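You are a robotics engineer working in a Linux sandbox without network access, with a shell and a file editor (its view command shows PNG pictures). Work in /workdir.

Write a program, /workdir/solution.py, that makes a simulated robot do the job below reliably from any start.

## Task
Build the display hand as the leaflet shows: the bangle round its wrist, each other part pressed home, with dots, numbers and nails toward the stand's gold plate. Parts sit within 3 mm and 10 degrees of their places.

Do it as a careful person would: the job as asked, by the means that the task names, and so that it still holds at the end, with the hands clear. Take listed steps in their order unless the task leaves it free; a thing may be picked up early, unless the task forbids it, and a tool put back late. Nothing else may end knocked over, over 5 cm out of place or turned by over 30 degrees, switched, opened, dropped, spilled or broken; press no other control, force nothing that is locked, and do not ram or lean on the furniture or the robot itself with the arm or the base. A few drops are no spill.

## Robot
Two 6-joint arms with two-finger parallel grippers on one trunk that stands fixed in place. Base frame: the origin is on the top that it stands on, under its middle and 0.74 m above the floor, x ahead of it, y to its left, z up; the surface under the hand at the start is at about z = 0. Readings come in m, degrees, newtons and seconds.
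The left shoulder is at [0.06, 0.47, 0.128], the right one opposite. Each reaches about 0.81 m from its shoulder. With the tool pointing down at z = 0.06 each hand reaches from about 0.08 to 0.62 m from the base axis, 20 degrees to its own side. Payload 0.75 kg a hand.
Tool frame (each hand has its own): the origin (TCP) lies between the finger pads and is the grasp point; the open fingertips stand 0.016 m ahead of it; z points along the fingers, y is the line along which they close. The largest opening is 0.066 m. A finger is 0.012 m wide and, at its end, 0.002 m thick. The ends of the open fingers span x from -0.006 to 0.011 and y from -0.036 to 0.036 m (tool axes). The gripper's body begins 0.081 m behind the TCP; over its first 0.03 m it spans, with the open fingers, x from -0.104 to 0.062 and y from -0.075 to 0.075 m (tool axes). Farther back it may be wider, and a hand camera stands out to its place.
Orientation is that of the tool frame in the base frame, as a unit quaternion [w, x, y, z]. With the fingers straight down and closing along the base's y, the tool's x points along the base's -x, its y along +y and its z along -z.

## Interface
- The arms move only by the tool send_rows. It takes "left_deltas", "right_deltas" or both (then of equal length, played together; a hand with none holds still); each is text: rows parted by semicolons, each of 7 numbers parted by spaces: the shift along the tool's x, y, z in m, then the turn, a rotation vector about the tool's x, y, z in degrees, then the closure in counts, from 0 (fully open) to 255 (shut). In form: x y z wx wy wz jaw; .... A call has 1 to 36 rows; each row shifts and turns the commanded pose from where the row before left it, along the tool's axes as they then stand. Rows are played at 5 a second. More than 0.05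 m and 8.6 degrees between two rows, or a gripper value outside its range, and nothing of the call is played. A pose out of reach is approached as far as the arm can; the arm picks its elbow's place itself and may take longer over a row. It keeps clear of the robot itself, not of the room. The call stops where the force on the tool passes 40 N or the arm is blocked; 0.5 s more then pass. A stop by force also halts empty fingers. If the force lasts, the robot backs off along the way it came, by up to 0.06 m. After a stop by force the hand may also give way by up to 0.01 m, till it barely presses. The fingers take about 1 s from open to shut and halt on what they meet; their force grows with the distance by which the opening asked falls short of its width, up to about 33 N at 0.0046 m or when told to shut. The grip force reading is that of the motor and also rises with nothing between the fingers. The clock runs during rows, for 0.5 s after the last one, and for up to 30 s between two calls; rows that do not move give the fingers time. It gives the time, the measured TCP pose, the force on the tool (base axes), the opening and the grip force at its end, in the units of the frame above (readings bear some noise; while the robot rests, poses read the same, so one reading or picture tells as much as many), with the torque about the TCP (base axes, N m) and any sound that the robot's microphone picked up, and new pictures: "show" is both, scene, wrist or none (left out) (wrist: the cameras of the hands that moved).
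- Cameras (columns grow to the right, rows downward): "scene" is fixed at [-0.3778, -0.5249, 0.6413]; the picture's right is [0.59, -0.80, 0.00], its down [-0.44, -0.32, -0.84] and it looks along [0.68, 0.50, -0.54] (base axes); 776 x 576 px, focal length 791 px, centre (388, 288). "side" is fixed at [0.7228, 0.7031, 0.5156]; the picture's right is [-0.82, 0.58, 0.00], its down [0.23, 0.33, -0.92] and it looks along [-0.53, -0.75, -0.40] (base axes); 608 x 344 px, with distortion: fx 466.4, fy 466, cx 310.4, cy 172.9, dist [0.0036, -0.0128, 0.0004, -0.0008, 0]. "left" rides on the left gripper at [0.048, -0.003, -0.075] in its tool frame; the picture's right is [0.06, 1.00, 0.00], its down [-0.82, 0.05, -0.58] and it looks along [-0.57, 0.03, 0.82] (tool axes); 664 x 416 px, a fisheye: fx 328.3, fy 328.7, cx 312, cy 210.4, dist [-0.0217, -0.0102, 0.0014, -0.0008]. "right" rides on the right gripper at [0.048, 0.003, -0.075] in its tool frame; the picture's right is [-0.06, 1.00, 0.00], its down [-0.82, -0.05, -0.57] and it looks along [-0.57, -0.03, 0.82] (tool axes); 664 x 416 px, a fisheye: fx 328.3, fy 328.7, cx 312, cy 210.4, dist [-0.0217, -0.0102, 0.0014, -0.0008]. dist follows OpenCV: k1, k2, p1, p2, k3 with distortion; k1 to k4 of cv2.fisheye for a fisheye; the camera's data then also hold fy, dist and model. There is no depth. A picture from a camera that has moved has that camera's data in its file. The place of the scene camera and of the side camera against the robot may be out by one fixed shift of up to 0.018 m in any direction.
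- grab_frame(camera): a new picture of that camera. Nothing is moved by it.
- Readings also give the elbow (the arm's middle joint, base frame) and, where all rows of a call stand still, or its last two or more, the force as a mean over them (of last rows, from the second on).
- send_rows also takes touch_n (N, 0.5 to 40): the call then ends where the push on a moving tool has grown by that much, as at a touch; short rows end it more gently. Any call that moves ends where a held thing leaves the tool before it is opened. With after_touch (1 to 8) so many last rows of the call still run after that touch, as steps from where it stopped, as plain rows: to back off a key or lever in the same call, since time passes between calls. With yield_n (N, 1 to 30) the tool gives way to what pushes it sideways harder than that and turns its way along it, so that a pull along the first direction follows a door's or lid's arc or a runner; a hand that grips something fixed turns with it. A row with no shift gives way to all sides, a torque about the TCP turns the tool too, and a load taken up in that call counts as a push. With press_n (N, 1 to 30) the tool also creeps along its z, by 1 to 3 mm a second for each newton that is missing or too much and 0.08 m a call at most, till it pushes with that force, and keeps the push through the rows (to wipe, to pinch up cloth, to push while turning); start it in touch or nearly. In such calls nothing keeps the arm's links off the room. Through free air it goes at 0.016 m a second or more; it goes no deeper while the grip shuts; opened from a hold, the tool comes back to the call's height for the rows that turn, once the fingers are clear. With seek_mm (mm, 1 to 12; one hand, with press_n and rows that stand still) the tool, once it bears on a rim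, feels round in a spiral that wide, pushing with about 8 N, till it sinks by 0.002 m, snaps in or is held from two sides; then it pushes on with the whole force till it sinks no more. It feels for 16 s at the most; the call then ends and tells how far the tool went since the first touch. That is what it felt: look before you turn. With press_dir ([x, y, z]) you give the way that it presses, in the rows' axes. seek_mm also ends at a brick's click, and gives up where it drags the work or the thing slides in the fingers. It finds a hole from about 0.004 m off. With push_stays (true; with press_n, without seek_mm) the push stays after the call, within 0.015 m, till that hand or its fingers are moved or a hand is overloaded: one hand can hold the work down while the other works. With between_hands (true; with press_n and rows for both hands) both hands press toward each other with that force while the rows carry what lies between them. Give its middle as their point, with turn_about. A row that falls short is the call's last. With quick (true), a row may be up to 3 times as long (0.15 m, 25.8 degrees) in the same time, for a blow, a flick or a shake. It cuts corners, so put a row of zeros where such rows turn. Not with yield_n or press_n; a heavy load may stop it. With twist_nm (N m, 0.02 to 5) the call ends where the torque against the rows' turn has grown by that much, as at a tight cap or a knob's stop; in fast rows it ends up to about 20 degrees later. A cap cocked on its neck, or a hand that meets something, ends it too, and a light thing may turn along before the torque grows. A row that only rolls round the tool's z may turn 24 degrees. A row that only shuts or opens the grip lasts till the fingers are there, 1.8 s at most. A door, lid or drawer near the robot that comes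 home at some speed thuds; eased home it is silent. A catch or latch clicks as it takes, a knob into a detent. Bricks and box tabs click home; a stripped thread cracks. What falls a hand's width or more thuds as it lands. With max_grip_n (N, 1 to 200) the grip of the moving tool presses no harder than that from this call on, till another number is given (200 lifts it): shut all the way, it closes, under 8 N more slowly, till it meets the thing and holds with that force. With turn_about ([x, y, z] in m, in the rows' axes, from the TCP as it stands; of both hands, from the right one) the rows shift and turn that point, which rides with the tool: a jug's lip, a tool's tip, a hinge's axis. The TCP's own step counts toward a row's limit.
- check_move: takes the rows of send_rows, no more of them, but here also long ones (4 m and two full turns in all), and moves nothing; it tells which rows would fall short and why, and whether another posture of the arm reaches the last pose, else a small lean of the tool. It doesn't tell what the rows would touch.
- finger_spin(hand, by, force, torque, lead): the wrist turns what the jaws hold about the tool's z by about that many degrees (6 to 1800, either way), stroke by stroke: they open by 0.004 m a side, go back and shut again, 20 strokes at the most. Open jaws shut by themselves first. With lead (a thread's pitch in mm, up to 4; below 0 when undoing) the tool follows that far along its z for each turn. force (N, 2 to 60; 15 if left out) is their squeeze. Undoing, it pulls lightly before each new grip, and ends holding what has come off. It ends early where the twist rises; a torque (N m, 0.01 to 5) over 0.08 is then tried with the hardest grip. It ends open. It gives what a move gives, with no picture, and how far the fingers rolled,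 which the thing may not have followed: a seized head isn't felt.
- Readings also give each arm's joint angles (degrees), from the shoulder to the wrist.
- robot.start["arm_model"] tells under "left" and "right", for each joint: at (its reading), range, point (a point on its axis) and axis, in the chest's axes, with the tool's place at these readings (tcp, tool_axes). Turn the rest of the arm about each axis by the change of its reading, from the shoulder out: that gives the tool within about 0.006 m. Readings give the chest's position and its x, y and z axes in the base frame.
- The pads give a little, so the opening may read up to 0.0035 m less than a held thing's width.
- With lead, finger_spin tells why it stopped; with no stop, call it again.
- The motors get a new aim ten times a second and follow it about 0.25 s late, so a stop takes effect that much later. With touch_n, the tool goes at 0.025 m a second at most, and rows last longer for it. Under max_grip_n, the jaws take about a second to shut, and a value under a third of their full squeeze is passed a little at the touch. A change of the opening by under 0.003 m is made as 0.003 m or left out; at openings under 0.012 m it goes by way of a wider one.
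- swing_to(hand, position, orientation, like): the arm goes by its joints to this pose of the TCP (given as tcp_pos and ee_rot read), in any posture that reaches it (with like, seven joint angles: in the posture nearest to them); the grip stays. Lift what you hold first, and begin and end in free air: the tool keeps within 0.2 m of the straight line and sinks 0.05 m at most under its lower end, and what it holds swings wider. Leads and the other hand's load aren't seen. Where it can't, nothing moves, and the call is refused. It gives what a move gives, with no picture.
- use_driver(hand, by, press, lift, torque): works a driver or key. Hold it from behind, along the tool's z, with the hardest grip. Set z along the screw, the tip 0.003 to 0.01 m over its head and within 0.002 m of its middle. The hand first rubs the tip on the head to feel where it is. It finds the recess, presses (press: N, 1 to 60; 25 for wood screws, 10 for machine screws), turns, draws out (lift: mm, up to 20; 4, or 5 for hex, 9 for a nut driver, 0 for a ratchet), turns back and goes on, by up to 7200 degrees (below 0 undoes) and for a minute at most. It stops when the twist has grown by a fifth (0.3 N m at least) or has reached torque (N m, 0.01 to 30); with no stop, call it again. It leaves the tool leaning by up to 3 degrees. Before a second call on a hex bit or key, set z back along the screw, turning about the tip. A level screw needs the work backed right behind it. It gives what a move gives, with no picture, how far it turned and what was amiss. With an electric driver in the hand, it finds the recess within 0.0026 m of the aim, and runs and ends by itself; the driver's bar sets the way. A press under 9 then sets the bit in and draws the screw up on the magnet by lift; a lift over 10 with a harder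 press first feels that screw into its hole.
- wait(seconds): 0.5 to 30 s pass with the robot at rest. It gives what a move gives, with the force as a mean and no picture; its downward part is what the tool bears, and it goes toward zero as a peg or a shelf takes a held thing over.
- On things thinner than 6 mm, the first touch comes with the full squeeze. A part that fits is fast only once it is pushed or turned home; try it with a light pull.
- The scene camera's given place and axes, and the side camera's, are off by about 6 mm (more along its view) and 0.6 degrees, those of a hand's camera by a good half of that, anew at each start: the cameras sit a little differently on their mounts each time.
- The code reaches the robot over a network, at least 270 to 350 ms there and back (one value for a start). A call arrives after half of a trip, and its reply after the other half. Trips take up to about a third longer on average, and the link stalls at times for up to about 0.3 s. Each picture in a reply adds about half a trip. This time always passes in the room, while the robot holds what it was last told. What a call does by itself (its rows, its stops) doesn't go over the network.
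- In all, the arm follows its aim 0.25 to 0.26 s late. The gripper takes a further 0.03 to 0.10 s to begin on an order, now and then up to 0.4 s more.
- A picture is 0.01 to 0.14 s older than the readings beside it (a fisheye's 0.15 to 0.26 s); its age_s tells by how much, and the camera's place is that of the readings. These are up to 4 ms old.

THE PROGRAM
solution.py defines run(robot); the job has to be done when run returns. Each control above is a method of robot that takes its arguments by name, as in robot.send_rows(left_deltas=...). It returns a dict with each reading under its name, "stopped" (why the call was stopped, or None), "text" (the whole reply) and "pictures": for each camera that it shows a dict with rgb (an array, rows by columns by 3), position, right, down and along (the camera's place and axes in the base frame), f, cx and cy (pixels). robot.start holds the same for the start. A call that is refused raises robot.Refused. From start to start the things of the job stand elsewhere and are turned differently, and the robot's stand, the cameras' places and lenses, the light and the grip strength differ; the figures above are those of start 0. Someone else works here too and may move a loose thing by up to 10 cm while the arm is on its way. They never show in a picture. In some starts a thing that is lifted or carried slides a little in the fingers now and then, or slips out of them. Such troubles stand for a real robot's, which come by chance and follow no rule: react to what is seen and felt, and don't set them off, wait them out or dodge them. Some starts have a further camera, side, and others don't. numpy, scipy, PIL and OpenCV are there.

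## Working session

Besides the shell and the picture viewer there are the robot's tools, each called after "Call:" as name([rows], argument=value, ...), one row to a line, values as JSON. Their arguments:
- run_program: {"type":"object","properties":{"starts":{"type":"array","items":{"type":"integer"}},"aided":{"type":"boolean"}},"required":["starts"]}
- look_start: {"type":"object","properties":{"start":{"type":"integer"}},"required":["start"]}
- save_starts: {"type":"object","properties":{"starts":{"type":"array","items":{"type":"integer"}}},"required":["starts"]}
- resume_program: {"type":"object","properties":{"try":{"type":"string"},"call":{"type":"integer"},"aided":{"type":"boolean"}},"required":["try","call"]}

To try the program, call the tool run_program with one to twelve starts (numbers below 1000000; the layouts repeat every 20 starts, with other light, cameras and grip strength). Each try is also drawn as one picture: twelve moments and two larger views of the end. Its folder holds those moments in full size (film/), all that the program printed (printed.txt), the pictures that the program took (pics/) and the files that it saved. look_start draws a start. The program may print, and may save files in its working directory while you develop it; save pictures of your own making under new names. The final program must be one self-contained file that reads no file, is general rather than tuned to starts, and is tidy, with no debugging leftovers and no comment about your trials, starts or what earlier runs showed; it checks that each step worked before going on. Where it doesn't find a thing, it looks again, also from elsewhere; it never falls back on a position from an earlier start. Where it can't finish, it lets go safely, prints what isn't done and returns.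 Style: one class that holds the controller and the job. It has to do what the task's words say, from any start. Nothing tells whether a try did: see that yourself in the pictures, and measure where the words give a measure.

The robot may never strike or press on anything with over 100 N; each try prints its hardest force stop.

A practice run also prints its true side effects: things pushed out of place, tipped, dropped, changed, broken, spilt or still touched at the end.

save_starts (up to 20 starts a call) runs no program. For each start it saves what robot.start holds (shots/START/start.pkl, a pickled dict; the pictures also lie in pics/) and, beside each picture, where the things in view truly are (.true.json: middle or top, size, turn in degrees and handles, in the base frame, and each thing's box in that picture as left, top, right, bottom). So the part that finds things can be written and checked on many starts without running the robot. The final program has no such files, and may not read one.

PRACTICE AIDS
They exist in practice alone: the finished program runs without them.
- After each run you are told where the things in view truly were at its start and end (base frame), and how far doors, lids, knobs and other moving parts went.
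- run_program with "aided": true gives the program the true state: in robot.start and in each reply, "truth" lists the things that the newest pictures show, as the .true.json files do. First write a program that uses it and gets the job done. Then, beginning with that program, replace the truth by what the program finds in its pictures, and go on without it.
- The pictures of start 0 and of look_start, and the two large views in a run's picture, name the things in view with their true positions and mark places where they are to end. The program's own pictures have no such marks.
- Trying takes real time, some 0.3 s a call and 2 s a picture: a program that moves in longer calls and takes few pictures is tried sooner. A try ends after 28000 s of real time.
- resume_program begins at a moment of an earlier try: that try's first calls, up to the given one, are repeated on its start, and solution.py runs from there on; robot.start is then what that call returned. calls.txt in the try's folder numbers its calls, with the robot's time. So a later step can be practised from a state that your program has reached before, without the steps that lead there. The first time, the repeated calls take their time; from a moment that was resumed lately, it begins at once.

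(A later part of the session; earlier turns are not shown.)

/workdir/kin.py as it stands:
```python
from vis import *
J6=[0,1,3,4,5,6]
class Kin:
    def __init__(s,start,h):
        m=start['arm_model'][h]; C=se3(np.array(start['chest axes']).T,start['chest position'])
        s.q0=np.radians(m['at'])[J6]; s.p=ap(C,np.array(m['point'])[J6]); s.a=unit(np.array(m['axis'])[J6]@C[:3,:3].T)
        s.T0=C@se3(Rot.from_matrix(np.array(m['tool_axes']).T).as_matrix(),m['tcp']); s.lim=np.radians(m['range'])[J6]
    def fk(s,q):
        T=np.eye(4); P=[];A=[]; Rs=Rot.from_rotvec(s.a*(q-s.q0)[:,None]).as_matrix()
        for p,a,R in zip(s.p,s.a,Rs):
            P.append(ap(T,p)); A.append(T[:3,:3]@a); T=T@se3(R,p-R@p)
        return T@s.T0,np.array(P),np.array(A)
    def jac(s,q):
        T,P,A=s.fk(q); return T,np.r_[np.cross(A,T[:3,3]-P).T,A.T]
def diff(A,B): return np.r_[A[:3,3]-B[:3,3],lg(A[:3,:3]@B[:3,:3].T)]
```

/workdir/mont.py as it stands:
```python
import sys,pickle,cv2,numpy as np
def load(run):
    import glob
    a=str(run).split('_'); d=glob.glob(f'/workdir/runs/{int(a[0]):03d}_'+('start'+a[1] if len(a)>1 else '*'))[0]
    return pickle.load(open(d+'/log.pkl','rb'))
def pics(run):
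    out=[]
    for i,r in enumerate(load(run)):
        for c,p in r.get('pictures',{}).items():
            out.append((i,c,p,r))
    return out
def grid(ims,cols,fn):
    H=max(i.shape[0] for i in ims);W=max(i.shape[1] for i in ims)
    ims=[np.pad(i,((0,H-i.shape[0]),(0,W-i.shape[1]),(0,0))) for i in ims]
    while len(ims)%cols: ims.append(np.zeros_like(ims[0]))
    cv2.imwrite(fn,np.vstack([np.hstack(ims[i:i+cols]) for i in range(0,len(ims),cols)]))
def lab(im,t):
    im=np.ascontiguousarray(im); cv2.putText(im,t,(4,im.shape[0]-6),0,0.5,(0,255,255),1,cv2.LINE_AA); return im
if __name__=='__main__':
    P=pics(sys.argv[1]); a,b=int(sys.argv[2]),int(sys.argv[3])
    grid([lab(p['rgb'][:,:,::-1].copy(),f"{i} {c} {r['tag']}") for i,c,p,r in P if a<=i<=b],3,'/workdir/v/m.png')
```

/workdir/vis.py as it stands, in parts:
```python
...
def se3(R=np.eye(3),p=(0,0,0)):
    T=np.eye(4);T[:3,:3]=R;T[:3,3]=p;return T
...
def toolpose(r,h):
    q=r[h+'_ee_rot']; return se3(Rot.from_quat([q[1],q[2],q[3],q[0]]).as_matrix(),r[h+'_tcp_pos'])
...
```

View /workdir/start0/pics/000_scene.png

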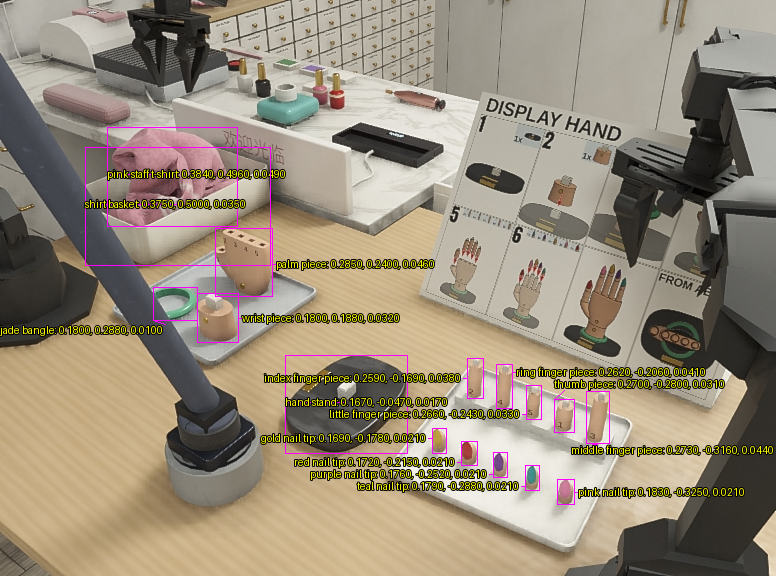

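```bash
cd /workdir && python3 - <<'E'
from mont import *
P=pics('5_9')
print([(i,c,r['tag']) for i,c,p,r in P])
log=load('6_3')
for r in log:
    if r.get('stopped'): print(r['text'][:1500]); print('----')
print(log[0].keys())
print(log[0]['arm_model']['left'])
E
```

```text
[(0, 'scene', ''), (0, 'right', ''), (0, 'left', ''), (0, 'side', ''), (1, 'left', 'tray far'), (2, 'left', 'jaw'), (3, 'left', 'jaw'), (4, 'left', 'jaw'), (5, 'left', 'jaw'), (6, 'left', 'palm'), (7, 'left', 'palm'), (8, 'left', 'palm'), (9, 'left', 'palm'), (10, 'left', 'palm'), (11, 'left', 'wrist'), (12, 'left', 'bangle'), (13, 'left', 'stand'), (14, 'left', 'stand'), (15, 'left', 'stand'), (16, 'left', 'stand'), (17, 'left', 'stand'), (18, 'left', 'stand'), (19, 'left', 'stand'), (21, 'right', 'ftray far'), (22, 'right', 'jaw'), (23, 'right', 'jaw'), (24, 'right', 'jaw'), (25, 'right', 'jaw'), (26, 'right', 'fingers'), (27, 'right', 'nails'), (28, 'right', 'nails'), (29, 'right', 'fingers'), (30, 'right', 'fingers'), (31, 'right', 'fingers'), (32, 'right', 'ftray far'), (33, 'right', 'stand'), (34, 'right', 'stand'), (35, 'right', 'stand'), (36, 'right', 'stand'), (37, 'right', 'stand'), (38, 'right', 'stand')]
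time: 96.8
left_tcp_pos: [0.3011, 0.349, 0.2192]
left_ee_rot: [-0.001, 0.001, 1.0, -0.004]
left_wrist_force: [0.5, -0.8, 0.1]
left_torque: [0.11, 0.02, 0.0]
left_width: 0.0659
left_finger_force: 0.0
left_joint angles: [26.3, -16.9, 0.0, 109.5, 0.5, 87.4, 26.1]
left_elbow: [0.0331, 0.4829, 0.4319]
right_tcp_pos: [0.1398, -0.1506, 0.018]
right_ee_rot: [-0.003, -0.501, 0.866, -0.002]
right_wrist_force: [1.1, 3.7, 1.3]
right_torque: [-0.02, -0.05, 0.04]
right_width: 0.0
right_finger_force: 22.6
right_joint angles: [76.0, 8.9, 0.0, 122.3, 0.0, 49.3, 15.9]
right_elbow: [0.0851, -0.368, 0.415]
right joints allow a turn about the tool's z of: [160.0, -190.0]
chest position: [-0.0001, 0.0002, 0.1279]
chest axes: [[1.0, 0.0, 0.0], [0.0, 1.0, 0.0], [0.0, 0.0, 1.0]]
stopped in row 8 (right hand): the force on the tool changed by as much as was asked; the commanded pose now lies on the row's line, as far along as the tool got
----
time: 108.1
left_tcp_pos: [0.3011, 0.349, 0.2192]
left_ee_rot: [-0.001, 0.001, 1.0, -0.004]
left_wrist_force: [0.7, -0.8, 0.4]
left_mean force: [0.77, -0.61, 0.47]
left_torque: [0.08, 0.03, 0.0]
left_width: 0.0659
left_finger_force: 0.1
left_joint angles: [26.3, -16.9, 0.0, 109.5, 0.5, 87.4, 26.1]
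left_elbow: [0.0331, 0.4829, 0.4319]
right_tcp_pos: [0.1402, -0.1536, 0.0178]
right_ee_rot: [-0.006, -0.501, 0.865, -0.005]
right_wrist_force: [0.2, -2.1, 0.9]
right_mean force: [-1.45, -4.97, 15.1]
right_torque: [-0.13, -0.04, 0.07]
right_width: 0.0
right_finger_force: 0.1
right_joint angles: [75.7, 8.7, 0.0, 122.6, 0.1, 49.7, 15.4]
right_elbow: [0.086, -0.3689, 0.4158]
right joints allow a turn about the tool's z of: [160.0, -190.0]
chest position: [-0.0001, 0.0002, 0.1279]
chest axes: [[1.0, 0.0, 0.0], [0.0, 1.0, 0.0], [0.0, 0.0, 1.0]]
stops so far: 1, the hardest at 46 N
stopped in row 4 (right hand): the force on the tool passed its limit at 46 N (the readings are from after the stop); the commanded pose is now the measured one
----
dict_keys(['stopped', 'text', 'time', 'left_tcp_pos', 'left_ee_rot', 'left_wrist_force', 'left_torque', 'left_width', 'left_finger_force', 'left_joint angles', 'left_elbow', 'right_tcp_pos', 'right_ee_rot', 'right_wrist_force', 'right_torque', 'right_width', 'right_finger_force', 'right_joint angles', 'right_elbow', 'chest position', 'chest axes', 'pictures', 'arm_model', 'tag', 'cmd'])
{'at': [55.93, 38.62, 0.01, 34.3, 0.01, 108.11, 55.59], 'range': [[-175.0, 175.0], [-104.0, 70.0], [0.0, 0.0], [2.0, 178.0], [-175.0, 175.0], [-105.0, 126.0], [-175.0, 175.0]], 'point': [[0.06, 0.47, -0.048], [0.06, 0.47, 0.0], [0.06, 0.47, 0.0], [0.191, 0.2764, 0.1973], [0.2981, 0.118, 0.256], [0.3516, 0.0389, 0.2854], [0.3506, 0.0404, 0.1807]], 'axis': [[0.0, 0.0, -1.0], [0.8283, 0.5603, 0.0], [0.0, 0.0, 0.0], [0.8283, 0.5603, 0.0], [-0.5355, 0.7917, -0.2938], [0.8283, 0.5602, -0.0001], [0.0101, -0.0147, 0.9998]], 'slides': [False, False, False, False, False, False, False], 'tcp': [0.3497, 0.0418, 0.0857], 'tool_axes': [[-0.9999, 0.0051, 0.0094], [0.0052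, 0.9999, 0.0147], [-0.0093, 0.0147, -0.9998]]}
```

```bash
cd /workdir && python3 - <<'E'
from mont import *
P=pics('5_9')
sel=[1,6,11,13,21,26,27,33,36]
grid([lab(p['rgb'][:,:,::-1].copy(),f"{i} {c} {r['tag']}") for i,c,p,r in P if i in sel],3,'/workdir/v/m.png')
E
```

```text
(no output)
```

View /workdir/v/m.png

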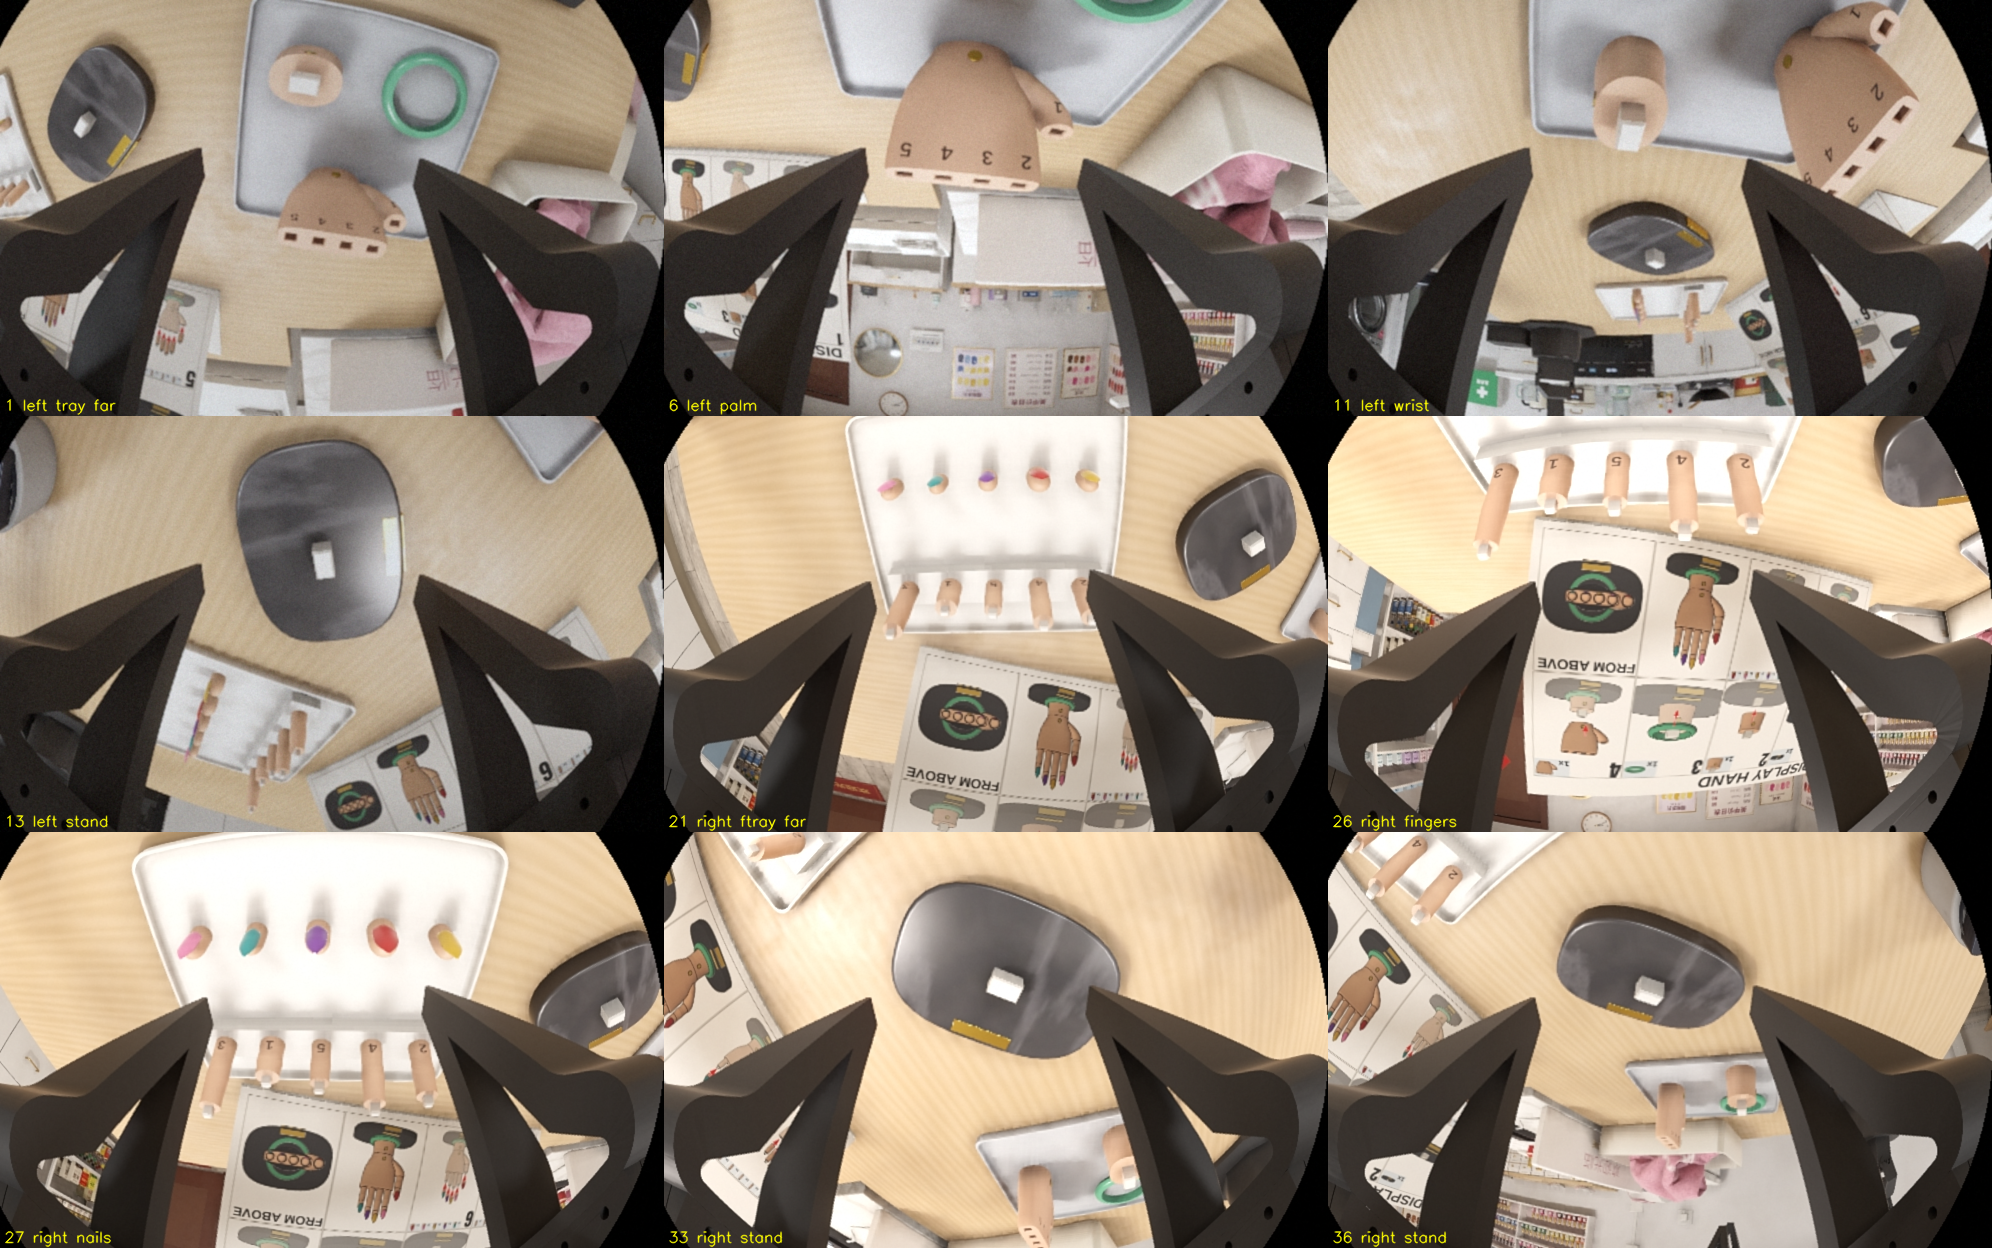

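```bash
cd /workdir && python3 - <<'E'
from mont import *
import json,glob
P=pics('5_9')
sel=[2,3,4,5]
grid([lab(p['rgb'][:,:,::-1].copy(),f"{i} {c} {r['left_width']}") for i,c,p,r in P if i in sel],2,'/workdir/v/m.png')
print({k:v for k,v in P[6][2].items() if k!='rgb'})
for s in range(20):
    T={}
    for f in glob.glob(f'shots/{s}/pics/*.true.json'):
        for t in json.load(open(f))['things']: T[t['name']]=t
    if s==0: print(list(T))
    st=T['hand stand']; c=np.array(st['centre'][:2])
    out=f"{s} stand {c} yaw {st['yaw']}"
    for y in(.47,-.47):
        d=c-[.06,y]; out+=' | %.3f rel %4.0f'%(np.linalg.norm(d),(st['yaw']-np.degrees(np.arctan2(d[1],d[0]))+90)%180-90)
    L=[t for n,t in T.items() if 'leaf' in n]
    if L:
        L=L[0]; a=np.radians(L['yaw']); R=np.array([[np.cos(a),-np.sin(a)],[np.sin(a),np.cos(a)]])
        def gap(p):
            q=abs((np.array(p[:2])-L['centre'][:2])@R)-np.array(L['size'][:2])/2; return np.linalg.norm(np.maximum(q,0))
        out+=' | leaf %s %s gap'%(L['centre'][:2],L['yaw'])
        for key in('finger piece','thumb','nail','palm','hand stand'):
            g=[gap(t['centre']) for n,t in T.items() if key in n]
            out+=' %.0f'%(min(g)*1000) if g else ' -'
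    print(out)
E
```

```text
{'position': array([0.214 , 0.2823, 0.2765]), 'right': array([-0.0562,  0.9984, -0.0037]), 'down': array([0.8155, 0.0481, 0.5767]), 'along': array([ 0.576 ,  0.0293, -0.8169]), 'f': 328.3, 'cx': 312.0, 'cy': 210.4, 'fy': 328.7, 'dist': array([-0.0217, -0.0102,  0.0014, -0.0008]), 'model': 'fisheye', 'age_s': 0.231}
['hand stand', 'jade bangle', 'wrist piece', 'palm piece', 'thumb piece', 'index finger piece', 'middle finger piece', 'ring finger piece', 'little finger piece', 'red nail tip', 'pink nail tip', 'gold nail tip', 'purple nail tip', 'teal nail tip', 'pink staff t-shirt', 'shirt basket']
0 stand [ 0.167 -0.047] yaw -178.0 | 0.528 rel   80 | 0.436 rel  -74
1 stand [ 0.264 -0.015] yaw -160.0 | 0.526 rel   87 | 0.499 rel  -46
2 stand [0.151 0.002] yaw -5.0 | 0.477 rel   74 | 0.481 rel  -84 | leaf [0.485, -0.222] -87.0 gap 107 108 197 289 227
3 stand [ 0.206 -0.018] yaw 3.0 | 0.509 rel   76 | 0.475 rel  -69
4 stand [0.285 0.019] yaw 87.0 | 0.504 rel  -30 | 0.538 rel   22 | leaf [0.594, -0.191] -92.0 gap 109 111 199 323 220
5 stand [ 0.255 -0.001] yaw 79.0 | 0.510 rel  -33 | 0.508 rel   12
6 stand [ 0.272 -0.025] yaw -83.0 | 0.538 rel  -16 | 0.493 rel   32
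7 stand [0.233 0.008] yaw 66.0 | 0.493 rel  -45 | 0.508 rel   -4 | leaf [0.539, -0.213] -90.0 gap 107 115 195 282 210
8 stand [ 0.189 -0.05 ] yaw -24.0 | 0.536 rel   52 | 0.439 rel   83
9 stand [0.288 0.046] yaw 130.0 | 0.481 rel   12 | 0.564 rel   64 | leaf [0.587, -0.081] -102.0 gap 77 87 168 225 222
10 stand [ 0.299 -0.009] yaw 26.0 | 0.535 rel   89 | 0.519 rel  -37 | leaf [0.539, -0.158] -93.0 gap 108 113 197 223 151
11 stand [ 0.31  -0.058] yaw 62.0 | 0.584 rel  -53 | 0.482 rel    3
12 stand [0.263 0.051] yaw -16.0 | 0.466 rel   48 | 0.559 rel  -85 | leaf [0.525, -0.175] -92.0 gap 92 97 182 287 173
13 stand [0.156 0.001] yaw 61.0 | 0.479 rel  -41 | 0.481 rel  -17
14 stand [ 0.209 -0.007] yaw -168.0 | 0.500 rel   85 | 0.486 rel  -60 | leaf [0.529, -0.212] -82.0 gap 110 134 198 275 195
15 stand [ 0.25  -0.054] yaw 156.0 | 0.557 rel   46 | 0.457 rel  -89
16 stand [ 0.299 -0.035] yaw -180.0 | 0.559 rel   65 | 0.496 rel  -61 | leaf [0.541, -0.074] -85.0 gap 127 136 217 152 141
17 stand [ 0.315 -0.038] yaw -129.0 | 0.568 rel  -66 | 0.502 rel   -8
18 stand [ 0.224 -0.014] yaw 172.0 | 0.511 rel   63 | 0.485 rel  -78 | leaf [0.538, -0.114] -88.0 gap 117 118 207 205 214
19 stand [0.238 0.015] yaw -145.0 | 0.489 rel  -76 | 0.517 rel  -35 | leaf [0.49, -0.225] -92.0 gap 77 78 167 277 165
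```

View /workdir/v/m.png

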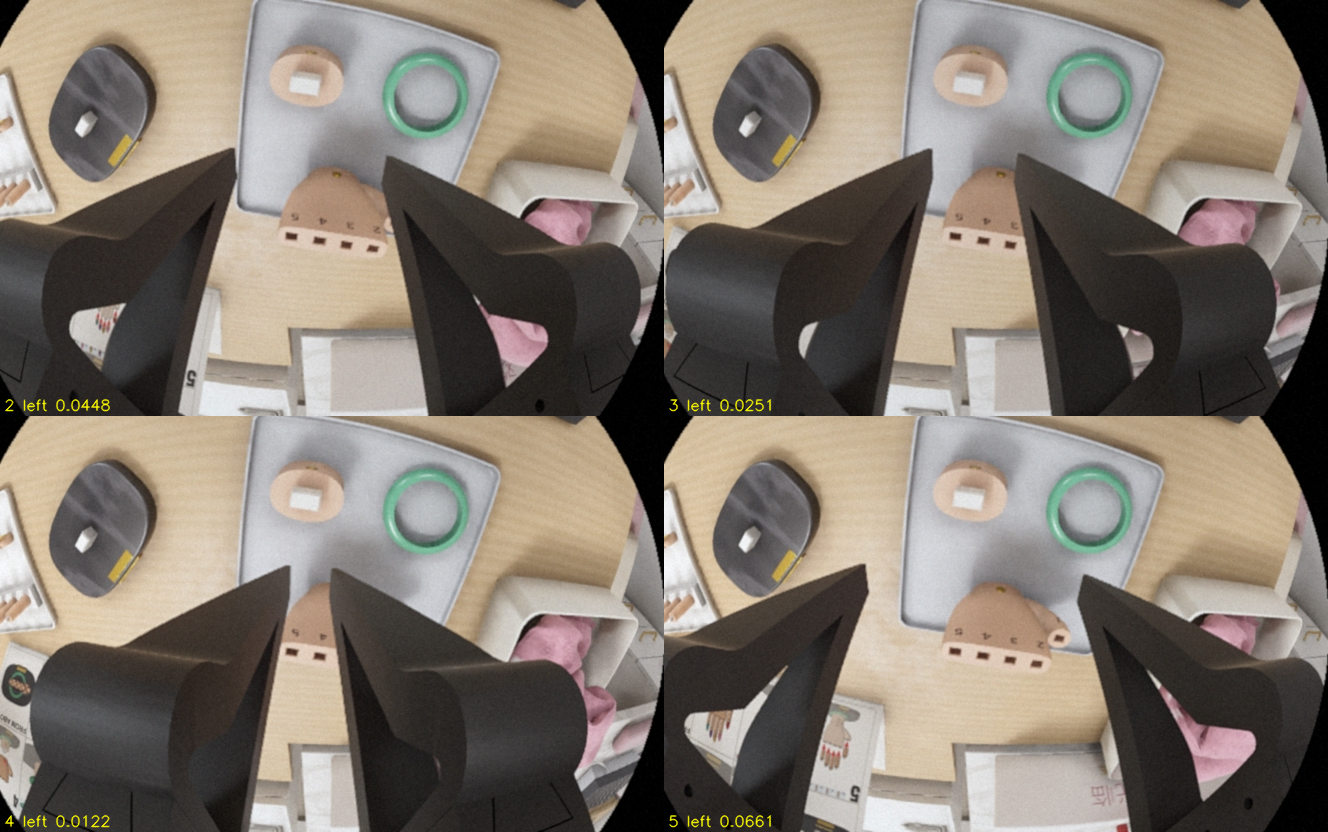

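```bash
cd /workdir && cat > t6.py <<'E'
from kin import *; from mont import *; from t3 import ik
np.set_printoptions(precision=2,suppress=True,linewidth=200)
log=load('6_3'); h='right'; K=Kin(log[0],h); qp=None
for r in log[1:]:
    q=ik(K,toolpose(r,h),np.radians(r[h+'_joint angles'])[J6]); qc=ik(K,se3(r['cmd'][h][1],r['cmd'][h][0]),q)
    T,J=K.jac(q); w=np.r_[r[h+'_wrist_force'],r[h+'_torque']]
    if qp is not None and r['tag']!='still': print('%-6s'%r['tag'],'dq',np.degrees(q-qp),'dqc',np.degrees(qc-qcp),'off',np.degrees(qc-q),'tau',J.T@w)
    qp=q;qcp=qc
E
python3 t6.py
```

```text
swing  dq [ 31.67  -8.32  21.9    0.08 -13.36 -27.91] dqc [ 31.82  -9.39  21.82   0.08 -13.4  -28.17] off [ 0.13 -1.08 -0.07  0.01 -0.05 -0.28] tau [ 0.08 -0.06 -1.9   0.08 -1.06  0.01]
swing  dq [-0.02 -0.03  0.72  0.04 -0.94 -0.18] dqc [ 0.    0.11  0.85  0.   -0.96  0.  ] off [ 0.15 -0.93  0.05 -0.04 -0.06 -0.1 ] tau [-0.02 -0.03 -1.68  0.03 -0.93  0.01]
swing  dq [ 0.05 -0.05  0.2  -0.03 -0.26 -0.1 ] dqc [-0.27  0.26 -0.27 -0.    0.01 -0.27] off [-0.17 -0.62 -0.42 -0.    0.21 -0.27] tau [ 0.06 -0.03 -1.18  0.05 -0.63 -0.  ]
big    dq [  0.02   1.4    8.25  -0.01 -10.38 -19.52] dqc [  0.28   2.06   8.64  -0.01 -10.7  -19.72] off [ 0.09  0.03 -0.03 -0.01 -0.11 -0.46] tau [ 0.02 -0.7  -0.91  0.05 -0.03  0.02]
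rnd    dq [ 0.   -0.14 -0.05 -0.56  0.59 -1.3 ] dqc [ 0.01 -1.32 -0.52 -0.84  0.68 -0.68] off [ 0.1  -1.15 -0.5  -0.29 -0.02  0.16] tau [ 0.1   0.79 -0.23  0.14 -0.62  0.03]
rnd    dq [ 0.07  1.49 -0.04 -0.04 -0.74  1.15] dqc [ 0.27  2.48 -0.3   0.12 -0.77  1.16] off [ 0.29 -0.16 -0.76 -0.13 -0.04  0.17] tau [-0.2   0.6   2.2  -0.05  0.97  0.03]
rnd    dq [ 6.08 -3.26  6.92 -1.6  -2.99  7.13] dqc [ 6.06 -4.19  7.81 -1.7  -3.19  7.57] off [ 0.27 -1.1   0.13 -0.23 -0.23  0.61] tau [ 0.11 -0.49 -2.42  0.07 -1.09 -0.01]
rnd    dq [-5.47  2.18 -6.11  2.1   2.28 -7.16] dqc [-6.26  3.15 -7.03  2.67  2.45 -8.24] off [-0.52 -0.13 -0.79  0.34 -0.07 -0.46] tau [ 0.07  0.84  2.42 -0.07  0.98 -0.06]
rnd    dq [-0.31  2.99 -1.06 -2.35 -0.07  0.01] dqc [-0.1   3.06 -1.14 -2.9  -0.26  0.48] off [-0.31 -0.06 -0.88 -0.21 -0.27  0.01] tau [-0.02  0.47  2.11  0.13  1.23  0.01]
rnd    dq [-0.03 -2.59  0.85  2.42  0.44 -0.21] dqc [ 0.17 -3.7   1.84  2.93  0.83 -0.42] off [-0.1  -1.24  0.18  0.3   0.   -0.19] tau [ 0.1  -0.06 -1.89  0.   -1.26 -0.04]
rnd    dq [ 0.41 -4.78  2.6   0.41 -2.24 -3.13] dqc [ 0.68 -4.89  2.65  0.15 -2.66 -3.09] off [ 0.18 -1.35  0.23  0.04 -0.41 -0.15] tau [-0.11 -0.09 -2.24 -0.07 -1.27  0.01]
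rnd    dq [-1.02  5.21 -3.38 -0.01  3.13  1.34] dqc [-1.35  6.6  -4.73  0.    3.8   1.55] off [-0.15  0.04 -1.12  0.06  0.26  0.06] tau [ 0.24  0.41  2.    0.12  0.91 -0.03]
rnd    dq [ 0.55  6.06 -7.64 -2.44  3.2   0.91] dqc [ 0.8   5.92 -7.62 -2.69  3.29  0.83] off [ 0.09 -0.1  -1.11 -0.19  0.36 -0.02] tau [-0.03  0.5   2.31  0.12  1.1   0.02]
rnd    dq [ 0.6  -6.78  8.52  1.55 -4.08  1.91] dqc [ 0.53 -7.95  9.69  2.03 -4.66  2.05] off [ 0.01 -1.28  0.1   0.29 -0.24  0.12] tau [ 0.06 -0.25 -2.32 -0.09 -1.22 -0.06]
rnd    dq [-1.9  -2.89 -1.1   0.26  6.71 -1.51] dqc [-2.09 -2.72 -2.12 -0.08  7.02 -1.77] off [-0.18 -1.11 -0.92 -0.06  0.06 -0.14] tau [ 0.09  1.18  1.08  0.15 -0.26  0.05]
rnd    dq [ 1.4   4.2  -0.7  -0.58 -4.81  0.61] dqc [ 1.63  5.11 -0.57 -0.5  -5.21  0.79] off [ 0.06 -0.2  -0.79  0.03 -0.33  0.04] tau [-0.26  0.36  2.13 -0.1   1.37  0.01]
rnd    dq [-0.94 -0.5  -3.1  -2.79  4.72 -2.38] dqc [-1.23 -1.46 -3.37 -2.91  5.17 -2.74] off [-0.23 -1.16 -1.07 -0.09  0.12 -0.32] tau [ 0.08  0.94  0.93  0.15 -0.14  0.01]
rnd    dq [ 1.27 -0.06  3.38  3.08 -6.08  3.52] dqc [ 1.85  0.77  4.39  3.32 -6.22  4.16] off [ 0.36 -0.33 -0.06  0.15 -0.03  0.32] tau [-0.16 -0.44 -1.22 -0.18 -0.39 -0.02]
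rnd    dq [ 2.45 -4.    3.29  1.31 -2.23 -2.52] dqc [ 2.38 -4.85  3.48  1.25 -2.52 -2.93] off [ 0.29 -1.18  0.13  0.1  -0.32 -0.09] tau [-0.17 -0.45 -2.83 -0.18 -1.41 -0.05]
rnd    dq [-2.16  3.78 -1.92 -0.73  1.81  1.49] dqc [-2.54  4.82 -3.08 -1.05  2.4   1.62] off [-0.09 -0.14 -1.03 -0.21  0.27  0.04] tau [ 0.02  0.69  2.35  0.09  0.96 -0.  ]
rnd    dq [-1.14  1.84  0.7  -1.54 -0.23 -2.55] dqc [-1.22  1.89  1.84 -1.58 -0.63 -2.69] off [-0.17 -0.09  0.11 -0.25 -0.12 -0.1 ] tau [ 0.21 -0.63 -0.95  0.24 -0.05  0.05]
rnd    dq [ 0.26 -2.09 -0.25  0.69  1.15  2.34] dqc [ 0.51 -3.23 -1.19  1.    1.18  2.36] off [ 0.09 -1.23 -0.84  0.06 -0.1  -0.08] tau [ 0.16  0.96  0.57  0.12 -0.32  0.  ]
rnd    dq [ 5.46 -2.67  3.92  0.77 -2.7   5.05] dqc [ 5.55 -2.44  4.81  0.78 -2.94  5.12] off [ 0.19 -1.    0.05  0.06 -0.33 -0.01] tau [-0.03 -0.09 -1.99 -0.12 -1.07 -0.06]
rnd    dq [-6.3   1.84 -4.62  0.62  2.94 -6.91] dqc [-6.63  2.68 -5.4   0.57  3.1  -6.88] off [-0.14 -0.16 -0.73  0.01 -0.17  0.01] tau [ 0.14  0.33  1.96 -0.    0.94 -0.01]
rnd    dq [ 2.61  4.88 -4.56 -3.37  2.06  6.29] dqc [ 2.65  4.97 -4.8  -3.36  2.35  6.19] off [-0.1  -0.07 -0.96  0.03  0.13 -0.1 ] tau [-0.13  0.57  2.42  0.03  1.12 -0.02]
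rnd    dq [-0.21 -3.91  5.09  1.64 -3.34 -2.76] dqc [-0.51 -5.02  6.05  1.97 -3.57 -3.15] off [-0.38 -1.19 -0.02  0.36 -0.08 -0.46] tau [-0.05 -0.14 -2.37 -0.11 -1.31 -0.01]
big    dq [ 21.55  18.85 -31.34  -2.26  -7.18  42.13] dqc [ 22.02  19.61 -32.    -2.77  -7.33  42.89] off [ 0.09 -0.43 -0.68 -0.15 -0.23  0.3 ] tau [ 0.26  0.05  0.79  0.07  0.66 -0.02]
rnd    dq [-1.8   3.23 -4.34  5.76 -0.03 -5.26] dqc [-2.09  3.29 -4.39  6.48 -0.1  -6.06] off [-0.21 -0.37 -0.73  0.57 -0.31 -0.5 ] tau [ 0.    0.59  2.56 -0.16  1.67 -0.06]
rnd    dq [ 2.64 -1.96  3.55 -5.54 -0.37  6.06] dqc [ 3.03 -3.2   4.1  -6.49  0.22  6.84] off [ 0.18 -1.63 -0.16 -0.39  0.27  0.28] tau [ 0.15  0.09 -2.6   0.04 -1.99 -0.  ]
rnd    dq [-1.14 -0.13  5.95 -1.1  -5.97 -3.42] dqc [-1.36 -0.24  6.23 -1.19 -6.55 -3.51] off [-0.04 -1.75  0.12 -0.47 -0.31  0.18] tau [ 0.31 -0.53 -2.59  0.07 -1.53  0.01]
rnd    dq [ 0.34 -0.01 -4.67  0.4   6.07  3.65] dqc [ 0.71  0.38 -5.81  0.7   6.4   3.91] off [ 0.33 -1.36 -1.02 -0.17  0.02  0.44] tau [ 0.05  1.49  1.27 -0.02  0.22 -0.05]
rnd    dq [ 0.04  3.08 -4.15 -0.39  6.01 -0.43] dqc [-0.41  4.19 -4.18 -0.5   5.97 -0.83] off [-0.13 -0.26 -1.05 -0.28 -0.01  0.04] tau [-0.11  0.95  2.87  0.04  1.64  0.03]
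rnd    dq [-0.01 -3.21  2.23  0.72 -4.36  0.35] dqc [ 0.4  -4.7   3.4   0.67 -4.89  0.73] off [ 0.29 -1.75  0.12 -0.33 -0.55  0.42] tau [-0.1  -0.17 -2.59 -0.08 -1.75 -0.  ]
rnd    dq [-3.33  3.53 -8.1   3.61  4.21 -5.39] dqc [-3.77  5.03 -9.43  4.28  4.94 -6.21] off [-0.15 -0.25 -1.21  0.34  0.19 -0.4 ] tau [-0.04  0.91  2.91 -0.08  1.81 -0.03]
rnd    dq [ 3.22 -3.67 10.54 -4.28 -7.64  5.14] dqc [ 3.58 -5.1  11.66 -4.91 -8.03  5.65] off [ 0.22 -1.67 -0.08 -0.29 -0.2   0.11] tau [ 0.36 -0.09 -2.56  0.14 -1.73  0.04]
rnd    dq [-0.03 -2.81  0.93  0.12  2.46 -1.77] dqc [-0.12 -2.86  1.1   0.18  2.58 -1.91] off [ 0.13 -1.72  0.09 -0.22 -0.07 -0.03] tau [-0.3  -0.03 -2.37 -0.24 -1.81 -0.  ]
rnd    dq [ 0.91  2.47 -2.79 -1.13 -0.07  3.13] dqc [ 0.96  3.83 -3.67 -0.9  -0.15  3.28] off [ 0.19 -0.35 -0.81  0.01 -0.14  0.12] tau [-0.18  0.75  2.67  0.11  1.58  0.02]
rnd    dq [-1.99 -1.04  4.69 -0.17 -7.95 -0.87] dqc [-2.13 -2.44  5.71 -0.53 -8.37 -0.51] off [ 0.06 -1.74  0.2  -0.35 -0.56  0.48] tau [ 0.38  0.31 -2.34  0.01 -1.67 -0.02]
rnd    dq [ 1.88  0.77 -3.74  0.4   7.31 -0.03] dqc [ 1.78  2.08 -4.67  1.17  7.69 -0.99] off [-0.04 -0.43 -0.72  0.42 -0.18 -0.47] tau [-0.24  0.92  2.73  0.03  1.54  0.  ]
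rnd    dq [-1.92  0.89 -2.66  0.67  4.03 -6.06] dqc [-1.98  0.77 -2.44  0.42  3.98 -5.79] off [-0.09 -0.55 -0.51  0.17 -0.23 -0.21] tau [-0.12  1.19  3.03 -0.    1.68 -0.  ]
rnd    dq [ 1.41  0.07  0.41  0.61 -3.45  4.95] dqc [ 1.6   0.11  1.31  0.63 -4.08  5.36] off [ 0.09 -0.52  0.4   0.18 -0.86  0.2 ] tau [ 0.14 -1.11 -0.78 -0.02 -0.   -0.02]
rnd    dq [ -0.58  -5.18  12.86   0.41 -13.65   5.77] dqc [ -0.81  -6.25  12.44   0.14 -13.06   5.93] off [-0.14 -1.59 -0.02 -0.09 -0.28  0.36] tau [-0.33  0.27 -1.84 -0.18 -1.34 -0.02]
rnd    dq [  0.29   3.82 -10.14   0.5   12.44  -5.58] dqc [  0.62   5.09 -10.96   0.53  12.59  -5.8 ] off [ 0.19 -0.32 -0.84 -0.06 -0.13  0.14] tau [-0.21  0.81  2.77  0.01  1.58  0.  ]
rnd    dq [-0.98 -0.02  0.28  2.68  3.89 -6.  ] dqc [-1.16 -0.16  0.9   2.67  4.22 -6.1 ] off [ 0.01 -0.46 -0.22 -0.06  0.2   0.04] tau [ 0.05 -0.9  -2.1  -0.04 -1.23 -0.01]
rnd    dq [ 2.23  0.03  0.6  -5.79 -4.1   8.23] dqc [ 2.3  -0.6   0.91 -5.86 -4.7   8.32] off [ 0.09 -1.07  0.03 -0.12 -0.36  0.13] tau [ 0.07 -0.5  -2.12 -0.04 -1.24 -0.  ]
rnd    dq [-5.5   1.93 -7.19  7.49  7.82 -7.71] dqc [-5.61  3.   -8.45  8.01  8.2  -8.04] off [-0.02 -0.   -1.22  0.4   0.02 -0.2 ] tau [ 0.1   0.71  2.5  -0.07  1.52 -0.01]
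rnd    dq [ 4.92 -0.16  2.75 -4.89 -5.16  5.71] dqc [ 5.   -0.48  3.84 -5.83 -5.53  6.28] off [ 0.06 -0.33 -0.13 -0.54 -0.35  0.38] tau [-0.3  -1.45 -1.89 -0.13 -0.71 -0.02]
rnd    dq [-2.8  -3.49  4.94  0.04 -3.7  -3.16] dqc [-3.08 -4.95  5.16  0.59 -3.72 -3.59] off [-0.21 -1.78  0.09  0.01 -0.37 -0.05] tau [ 0.15 -0.14 -2.74 -0.05 -1.83 -0.02]
rnd    dq [ 3.04  2.87 -2.88 -0.9   2.09  3.99] dqc [ 3.46  4.4  -4.02 -1.33  2.58  4.32] off [ 0.21 -0.21 -1.07 -0.4   0.12  0.19] tau [-0.34  1.11  3.03  0.02  1.67  0.02]
       dq [ 0.12  0.19 -0.23 -0.5   0.28  0.31] dqc [-0. -0.  0.  0. -0. -0.] off [ 0.09 -0.41 -0.85  0.1  -0.16 -0.13] tau [ 0.24  0.96  2.64  0.14  1.43 -0.03]
       dq [  5.8  -15.61  25.11   4.26   9.82   4.1 ] dqc [  5.48 -16.35  26.02   4.64   9.92   4.12] off [-0.23 -1.15  0.06  0.48 -0.06 -0.11] tau [-0.22 -0.07 -2.11 -0.19 -1.46 -0.03]
pre    dq [ -0.08   9.57  12.46   0.39 -22.77  -0.01] dqc [ -0.    10.66  12.54   0.01 -23.2   -0.01] off [-0.15 -0.06  0.13  0.09 -0.48 -0.11] tau [ 0.28 -0.88 -0.74  0.07  0.08 -0.03]
touch  dq [-0.19  1.61  0.73  0.21 -2.34 -0.33] dqc [-0.    4.02  1.75  0.   -5.77 -0.  ] off [ 0.04  2.36  1.15 -0.11 -3.91  0.22] tau [-0.02 -0.84 -1.82 -0.09 -0.76 -0.04]
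push   dq [ 0.02 -0.    0.01  0.   -0.    0.02] dqc [-0.    0.43  0.14  0.   -0.57 -0.  ] off [ 0.04  2.79  1.29 -0.11 -4.48  0.22] tau [-0.   -2.93 -2.87 -0.04 -0.32  0.01]
push   dq [ 0.   -0.09  0.12 -0.   -0.2   0.  ] dqc [-0.    0.43  0.14  0.   -0.57 -0.  ] off [ 0.04  3.31  1.3  -0.11 -4.85  0.21] tau [-0.   -4.33 -1.12  0.05  1.16  0.01]
push   dq [0. 0. 0. 0. 0. 0.] dqc [-0.    0.44  0.13  0.   -0.57 -0.  ] off [ 0.04  3.74  1.43 -0.11 -5.42  0.21] tau [ 0.21 -5.26 -1.33  0.15  1.62  0.01]
push   dq [ 0.    0.   -0.   -0.    0.   -0.06] dqc [-0.    0.44  0.12  0.   -0.57 -0.  ] off [ 0.04  4.19  1.56 -0.11 -5.99  0.27] tau [ 0.05 -9.56 -3.1   0.05  2.57  0.  ]
back   dq [ 0.01  0.03 -0.01  0.01  0.63  0.06] dqc [ 0.   -1.75 -0.53 -0.    2.28  0.  ] off [ 0.04  2.41  1.03 -0.12 -4.34  0.22] tau [ 0.02 -0.12  0.   -0.01 -0.08 -0.02]
press  dq [-0.21 -0.08  0.14 -0.   -0.06 -0.26] dqc [ 0.  0. -0. -0.  0.  0.] off [ 0.24  2.5   0.89 -0.12 -4.28  0.48] tau [-0.16  0.04  0.71 -0.21  0.52 -0.07]
up     dq [ 0.1  -2.85 -1.68 -0.1   5.58  0.12] dqc [ 0.   -4.02 -1.75 -0.    5.77  0.  ] off [ 0.17  1.29  0.86 -0.12 -4.01  0.4 ] tau [-0.09  1.43  0.91 -0.04 -0.22 -0.02]
```

```bash
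cd /workdir && python3 - <<'E'
from mont import *
import os
ims=[]
for s in (0,2,8,13,9,12):
    for c in('side','scene'):
        f=f'shots/{s}/pics/000_{c}.png'
        if os.path.exists(f) and (c=='scene' or s==0):
            im=cv2.imread(f); ims.append(lab(cv2.resize(im,(600,int(600*im.shape[0]/im.shape[1])),interpolation=cv2.INTER_AREA),f'{s} {c}'))
grid(ims[:6],3,'v/m.png')
E
```

```text
(no output)
```

View /workdir/v/m.png

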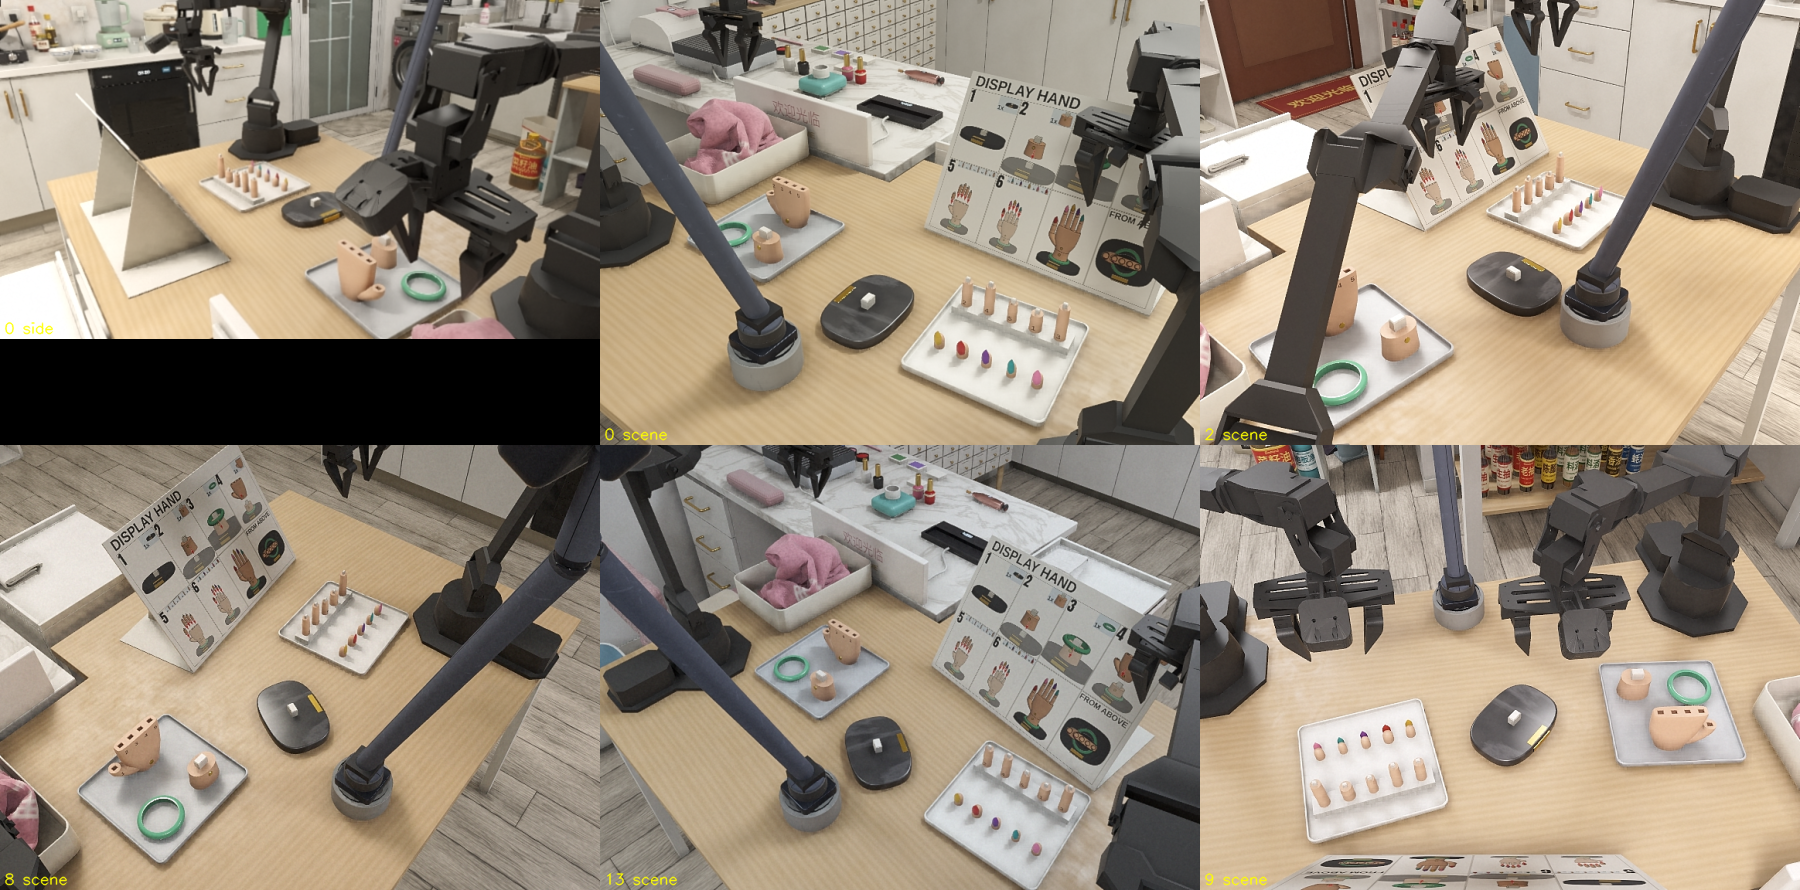

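```bash
cd /workdir && python3 - <<'E'
import pickle
views,D=pickle.load(open('ba6.pkl','rb'))
print({k:round(float(v),2) for k,v in D.items()})
E
cat runs/006_start3/calls.txt | head -5; ls runs/006_start3 runs/006_start3/pics | head -30
```

```text
{'sa': 78.4, 'sb': 56.02, 'se': 2.95, 'sh': 16.58, 'sr': 1.47, 'sy': 0.96, 'sb0': 0.81, 'pa': 8.88, 'pb': 5.08, 'spy': 0.95, 'ga': 22.51, 'gy0': -51.45, 'gy1': -40.26, 'gz': 17.82, 'spz': 34.0, 'wpz': 56.0, 'wa0': 27.8, 'wb0': 20.95, 'wam': 25.94, 'wbm': 19.2, 'wa1': 26.19, 'wb1': 19.1, 'we': 2.25, 'wh': 39.76, 'wy': 0.08, 'br0': 29.49, 'br1': 38.22, 'bh': 6.14, 'bk': 2.49, 'ta': 105.0, 'tr': 12.42, 'th': 11.16, 'tb': 100.65, 'ua': 105.0, 'ur': 12.17, 'uh': 11.62, 'ub': 97.09, 'qa': 41.96, 'qb': 10.2, 'qe': 4.74, 'qx': 11.64, 'h2': -21.1, 'h3': -0.12, 'h4': 20.82, 'h5': 42.55, 'hs2': 2.95, 'hs3': 2.94, 'hs4': 2.92, 'hs5': 3.26, 'hs1': 3.32, 'tx': -44.53, 'tz': 45.67, 'trd': 10.33, 'pe': 2.33, 'pe2': 2.81, 'pz': 83.64, 'pa0': 25.68, 'pb0': 19.04, 'px0': 11.45, 'pa1': 29.71, 'pb1': 18.83, 'px1': 10.86, 'pa2': 40.62, 'pb2': 17.69, 'px2': 5.71, 'pa3': 38.94, 'pb3': 16.0, 'px3': 11.16, 'pa4': 41.13, 'pb4': 14.35, 'px4': 11.57, 'pa5': 42.04, 'pb5': 12.52, 'px5': 11.34, 'tA0': 14.25, 'tB0': 14.19, 'tX0': -15.63, 'tA1': 16.5, 'tB1': 14.95, 'tX1': -23.46, 'tA2': 16.98, 'tB2': 14.04, 'tX2': -31.72, 'tA3': 13.93, 'tB3': 11.88, 'tX3': -40.56, 'f1r0': 9.34, 'f1r1': 8.47, 'f1m': 8.91, 'f1n': 9.18, 'n1r': 8.3, 'f1L': 48.76, 'f1a': 2.45, 'f2r0': 7.95, 'f2r1': 7.37, 'f2m': 7.64, 'f2n': 7.96, 'n2r': 7.22, 'f2L': 62.51, 'f2a': 2.57, 'f3r0': 8.29, 'f3r1': 7.56, 'f3m': 7.96, 'f3n': 8.17, 'n3r': 7.35, 'f3L': 75.66, 'f3a': 2.51, 'f4r0': 7.78, 'f4r1': 7.06, 'f4m': 7.42, 'f4n': 7.68, 'n4r': 6.96, 'f4L': 68.61, 'f4a': 2.56, 'f5r0': 7.03, 'f5r1': 6.41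, 'f5m': 6.74, 'f5n': 6.92, 'n5r': 6.33, 'f5L': 52.54, 'f5a': 2.55, 'fz': 10.94, 'fp': 7.51, 'nz': 12.12, 'nh': 22.5, 'ny': 0.64, 'fr': 0.0, 'kz0': 8.17, 'kz1': 33.75, 'kw0': 0.41, 'kw1': 0.79, 'kw2': 0.74, 'kw3': 0.58, 'ky': -1.49, 'kt': 2.05, 'kl': -0.18, 'rx': 88.0, 'ry': 12.0, 'rcy': 45.0, 'rz': 17.0, 'nb': -0.11, 'pA': 10.16, 'pB': 6.15, 'pch': 1.67, 'hz': 0.55}
1 3.1 s send_rows
2 4.8 s swing_to
3 5.9 s swing_to
4 7.0 s swing_to
5 8.7 s send_rows
runs/006_start3:
calls.txt
film
film.png
log.pkl
pics
printed.txt
solution.py

runs/006_start3/pics:
000_left.json
000_left.png
000_right.json
000_right.png
000_scene.json
000_scene.png
000_side.json
000_side.png
081_right.json
081_right.png
082_right.json
082_right.png
085_right.json
085_right.png
086_right.json
086_right.png
087_right.json
087_right.png
089_right.json
089_right.png
```

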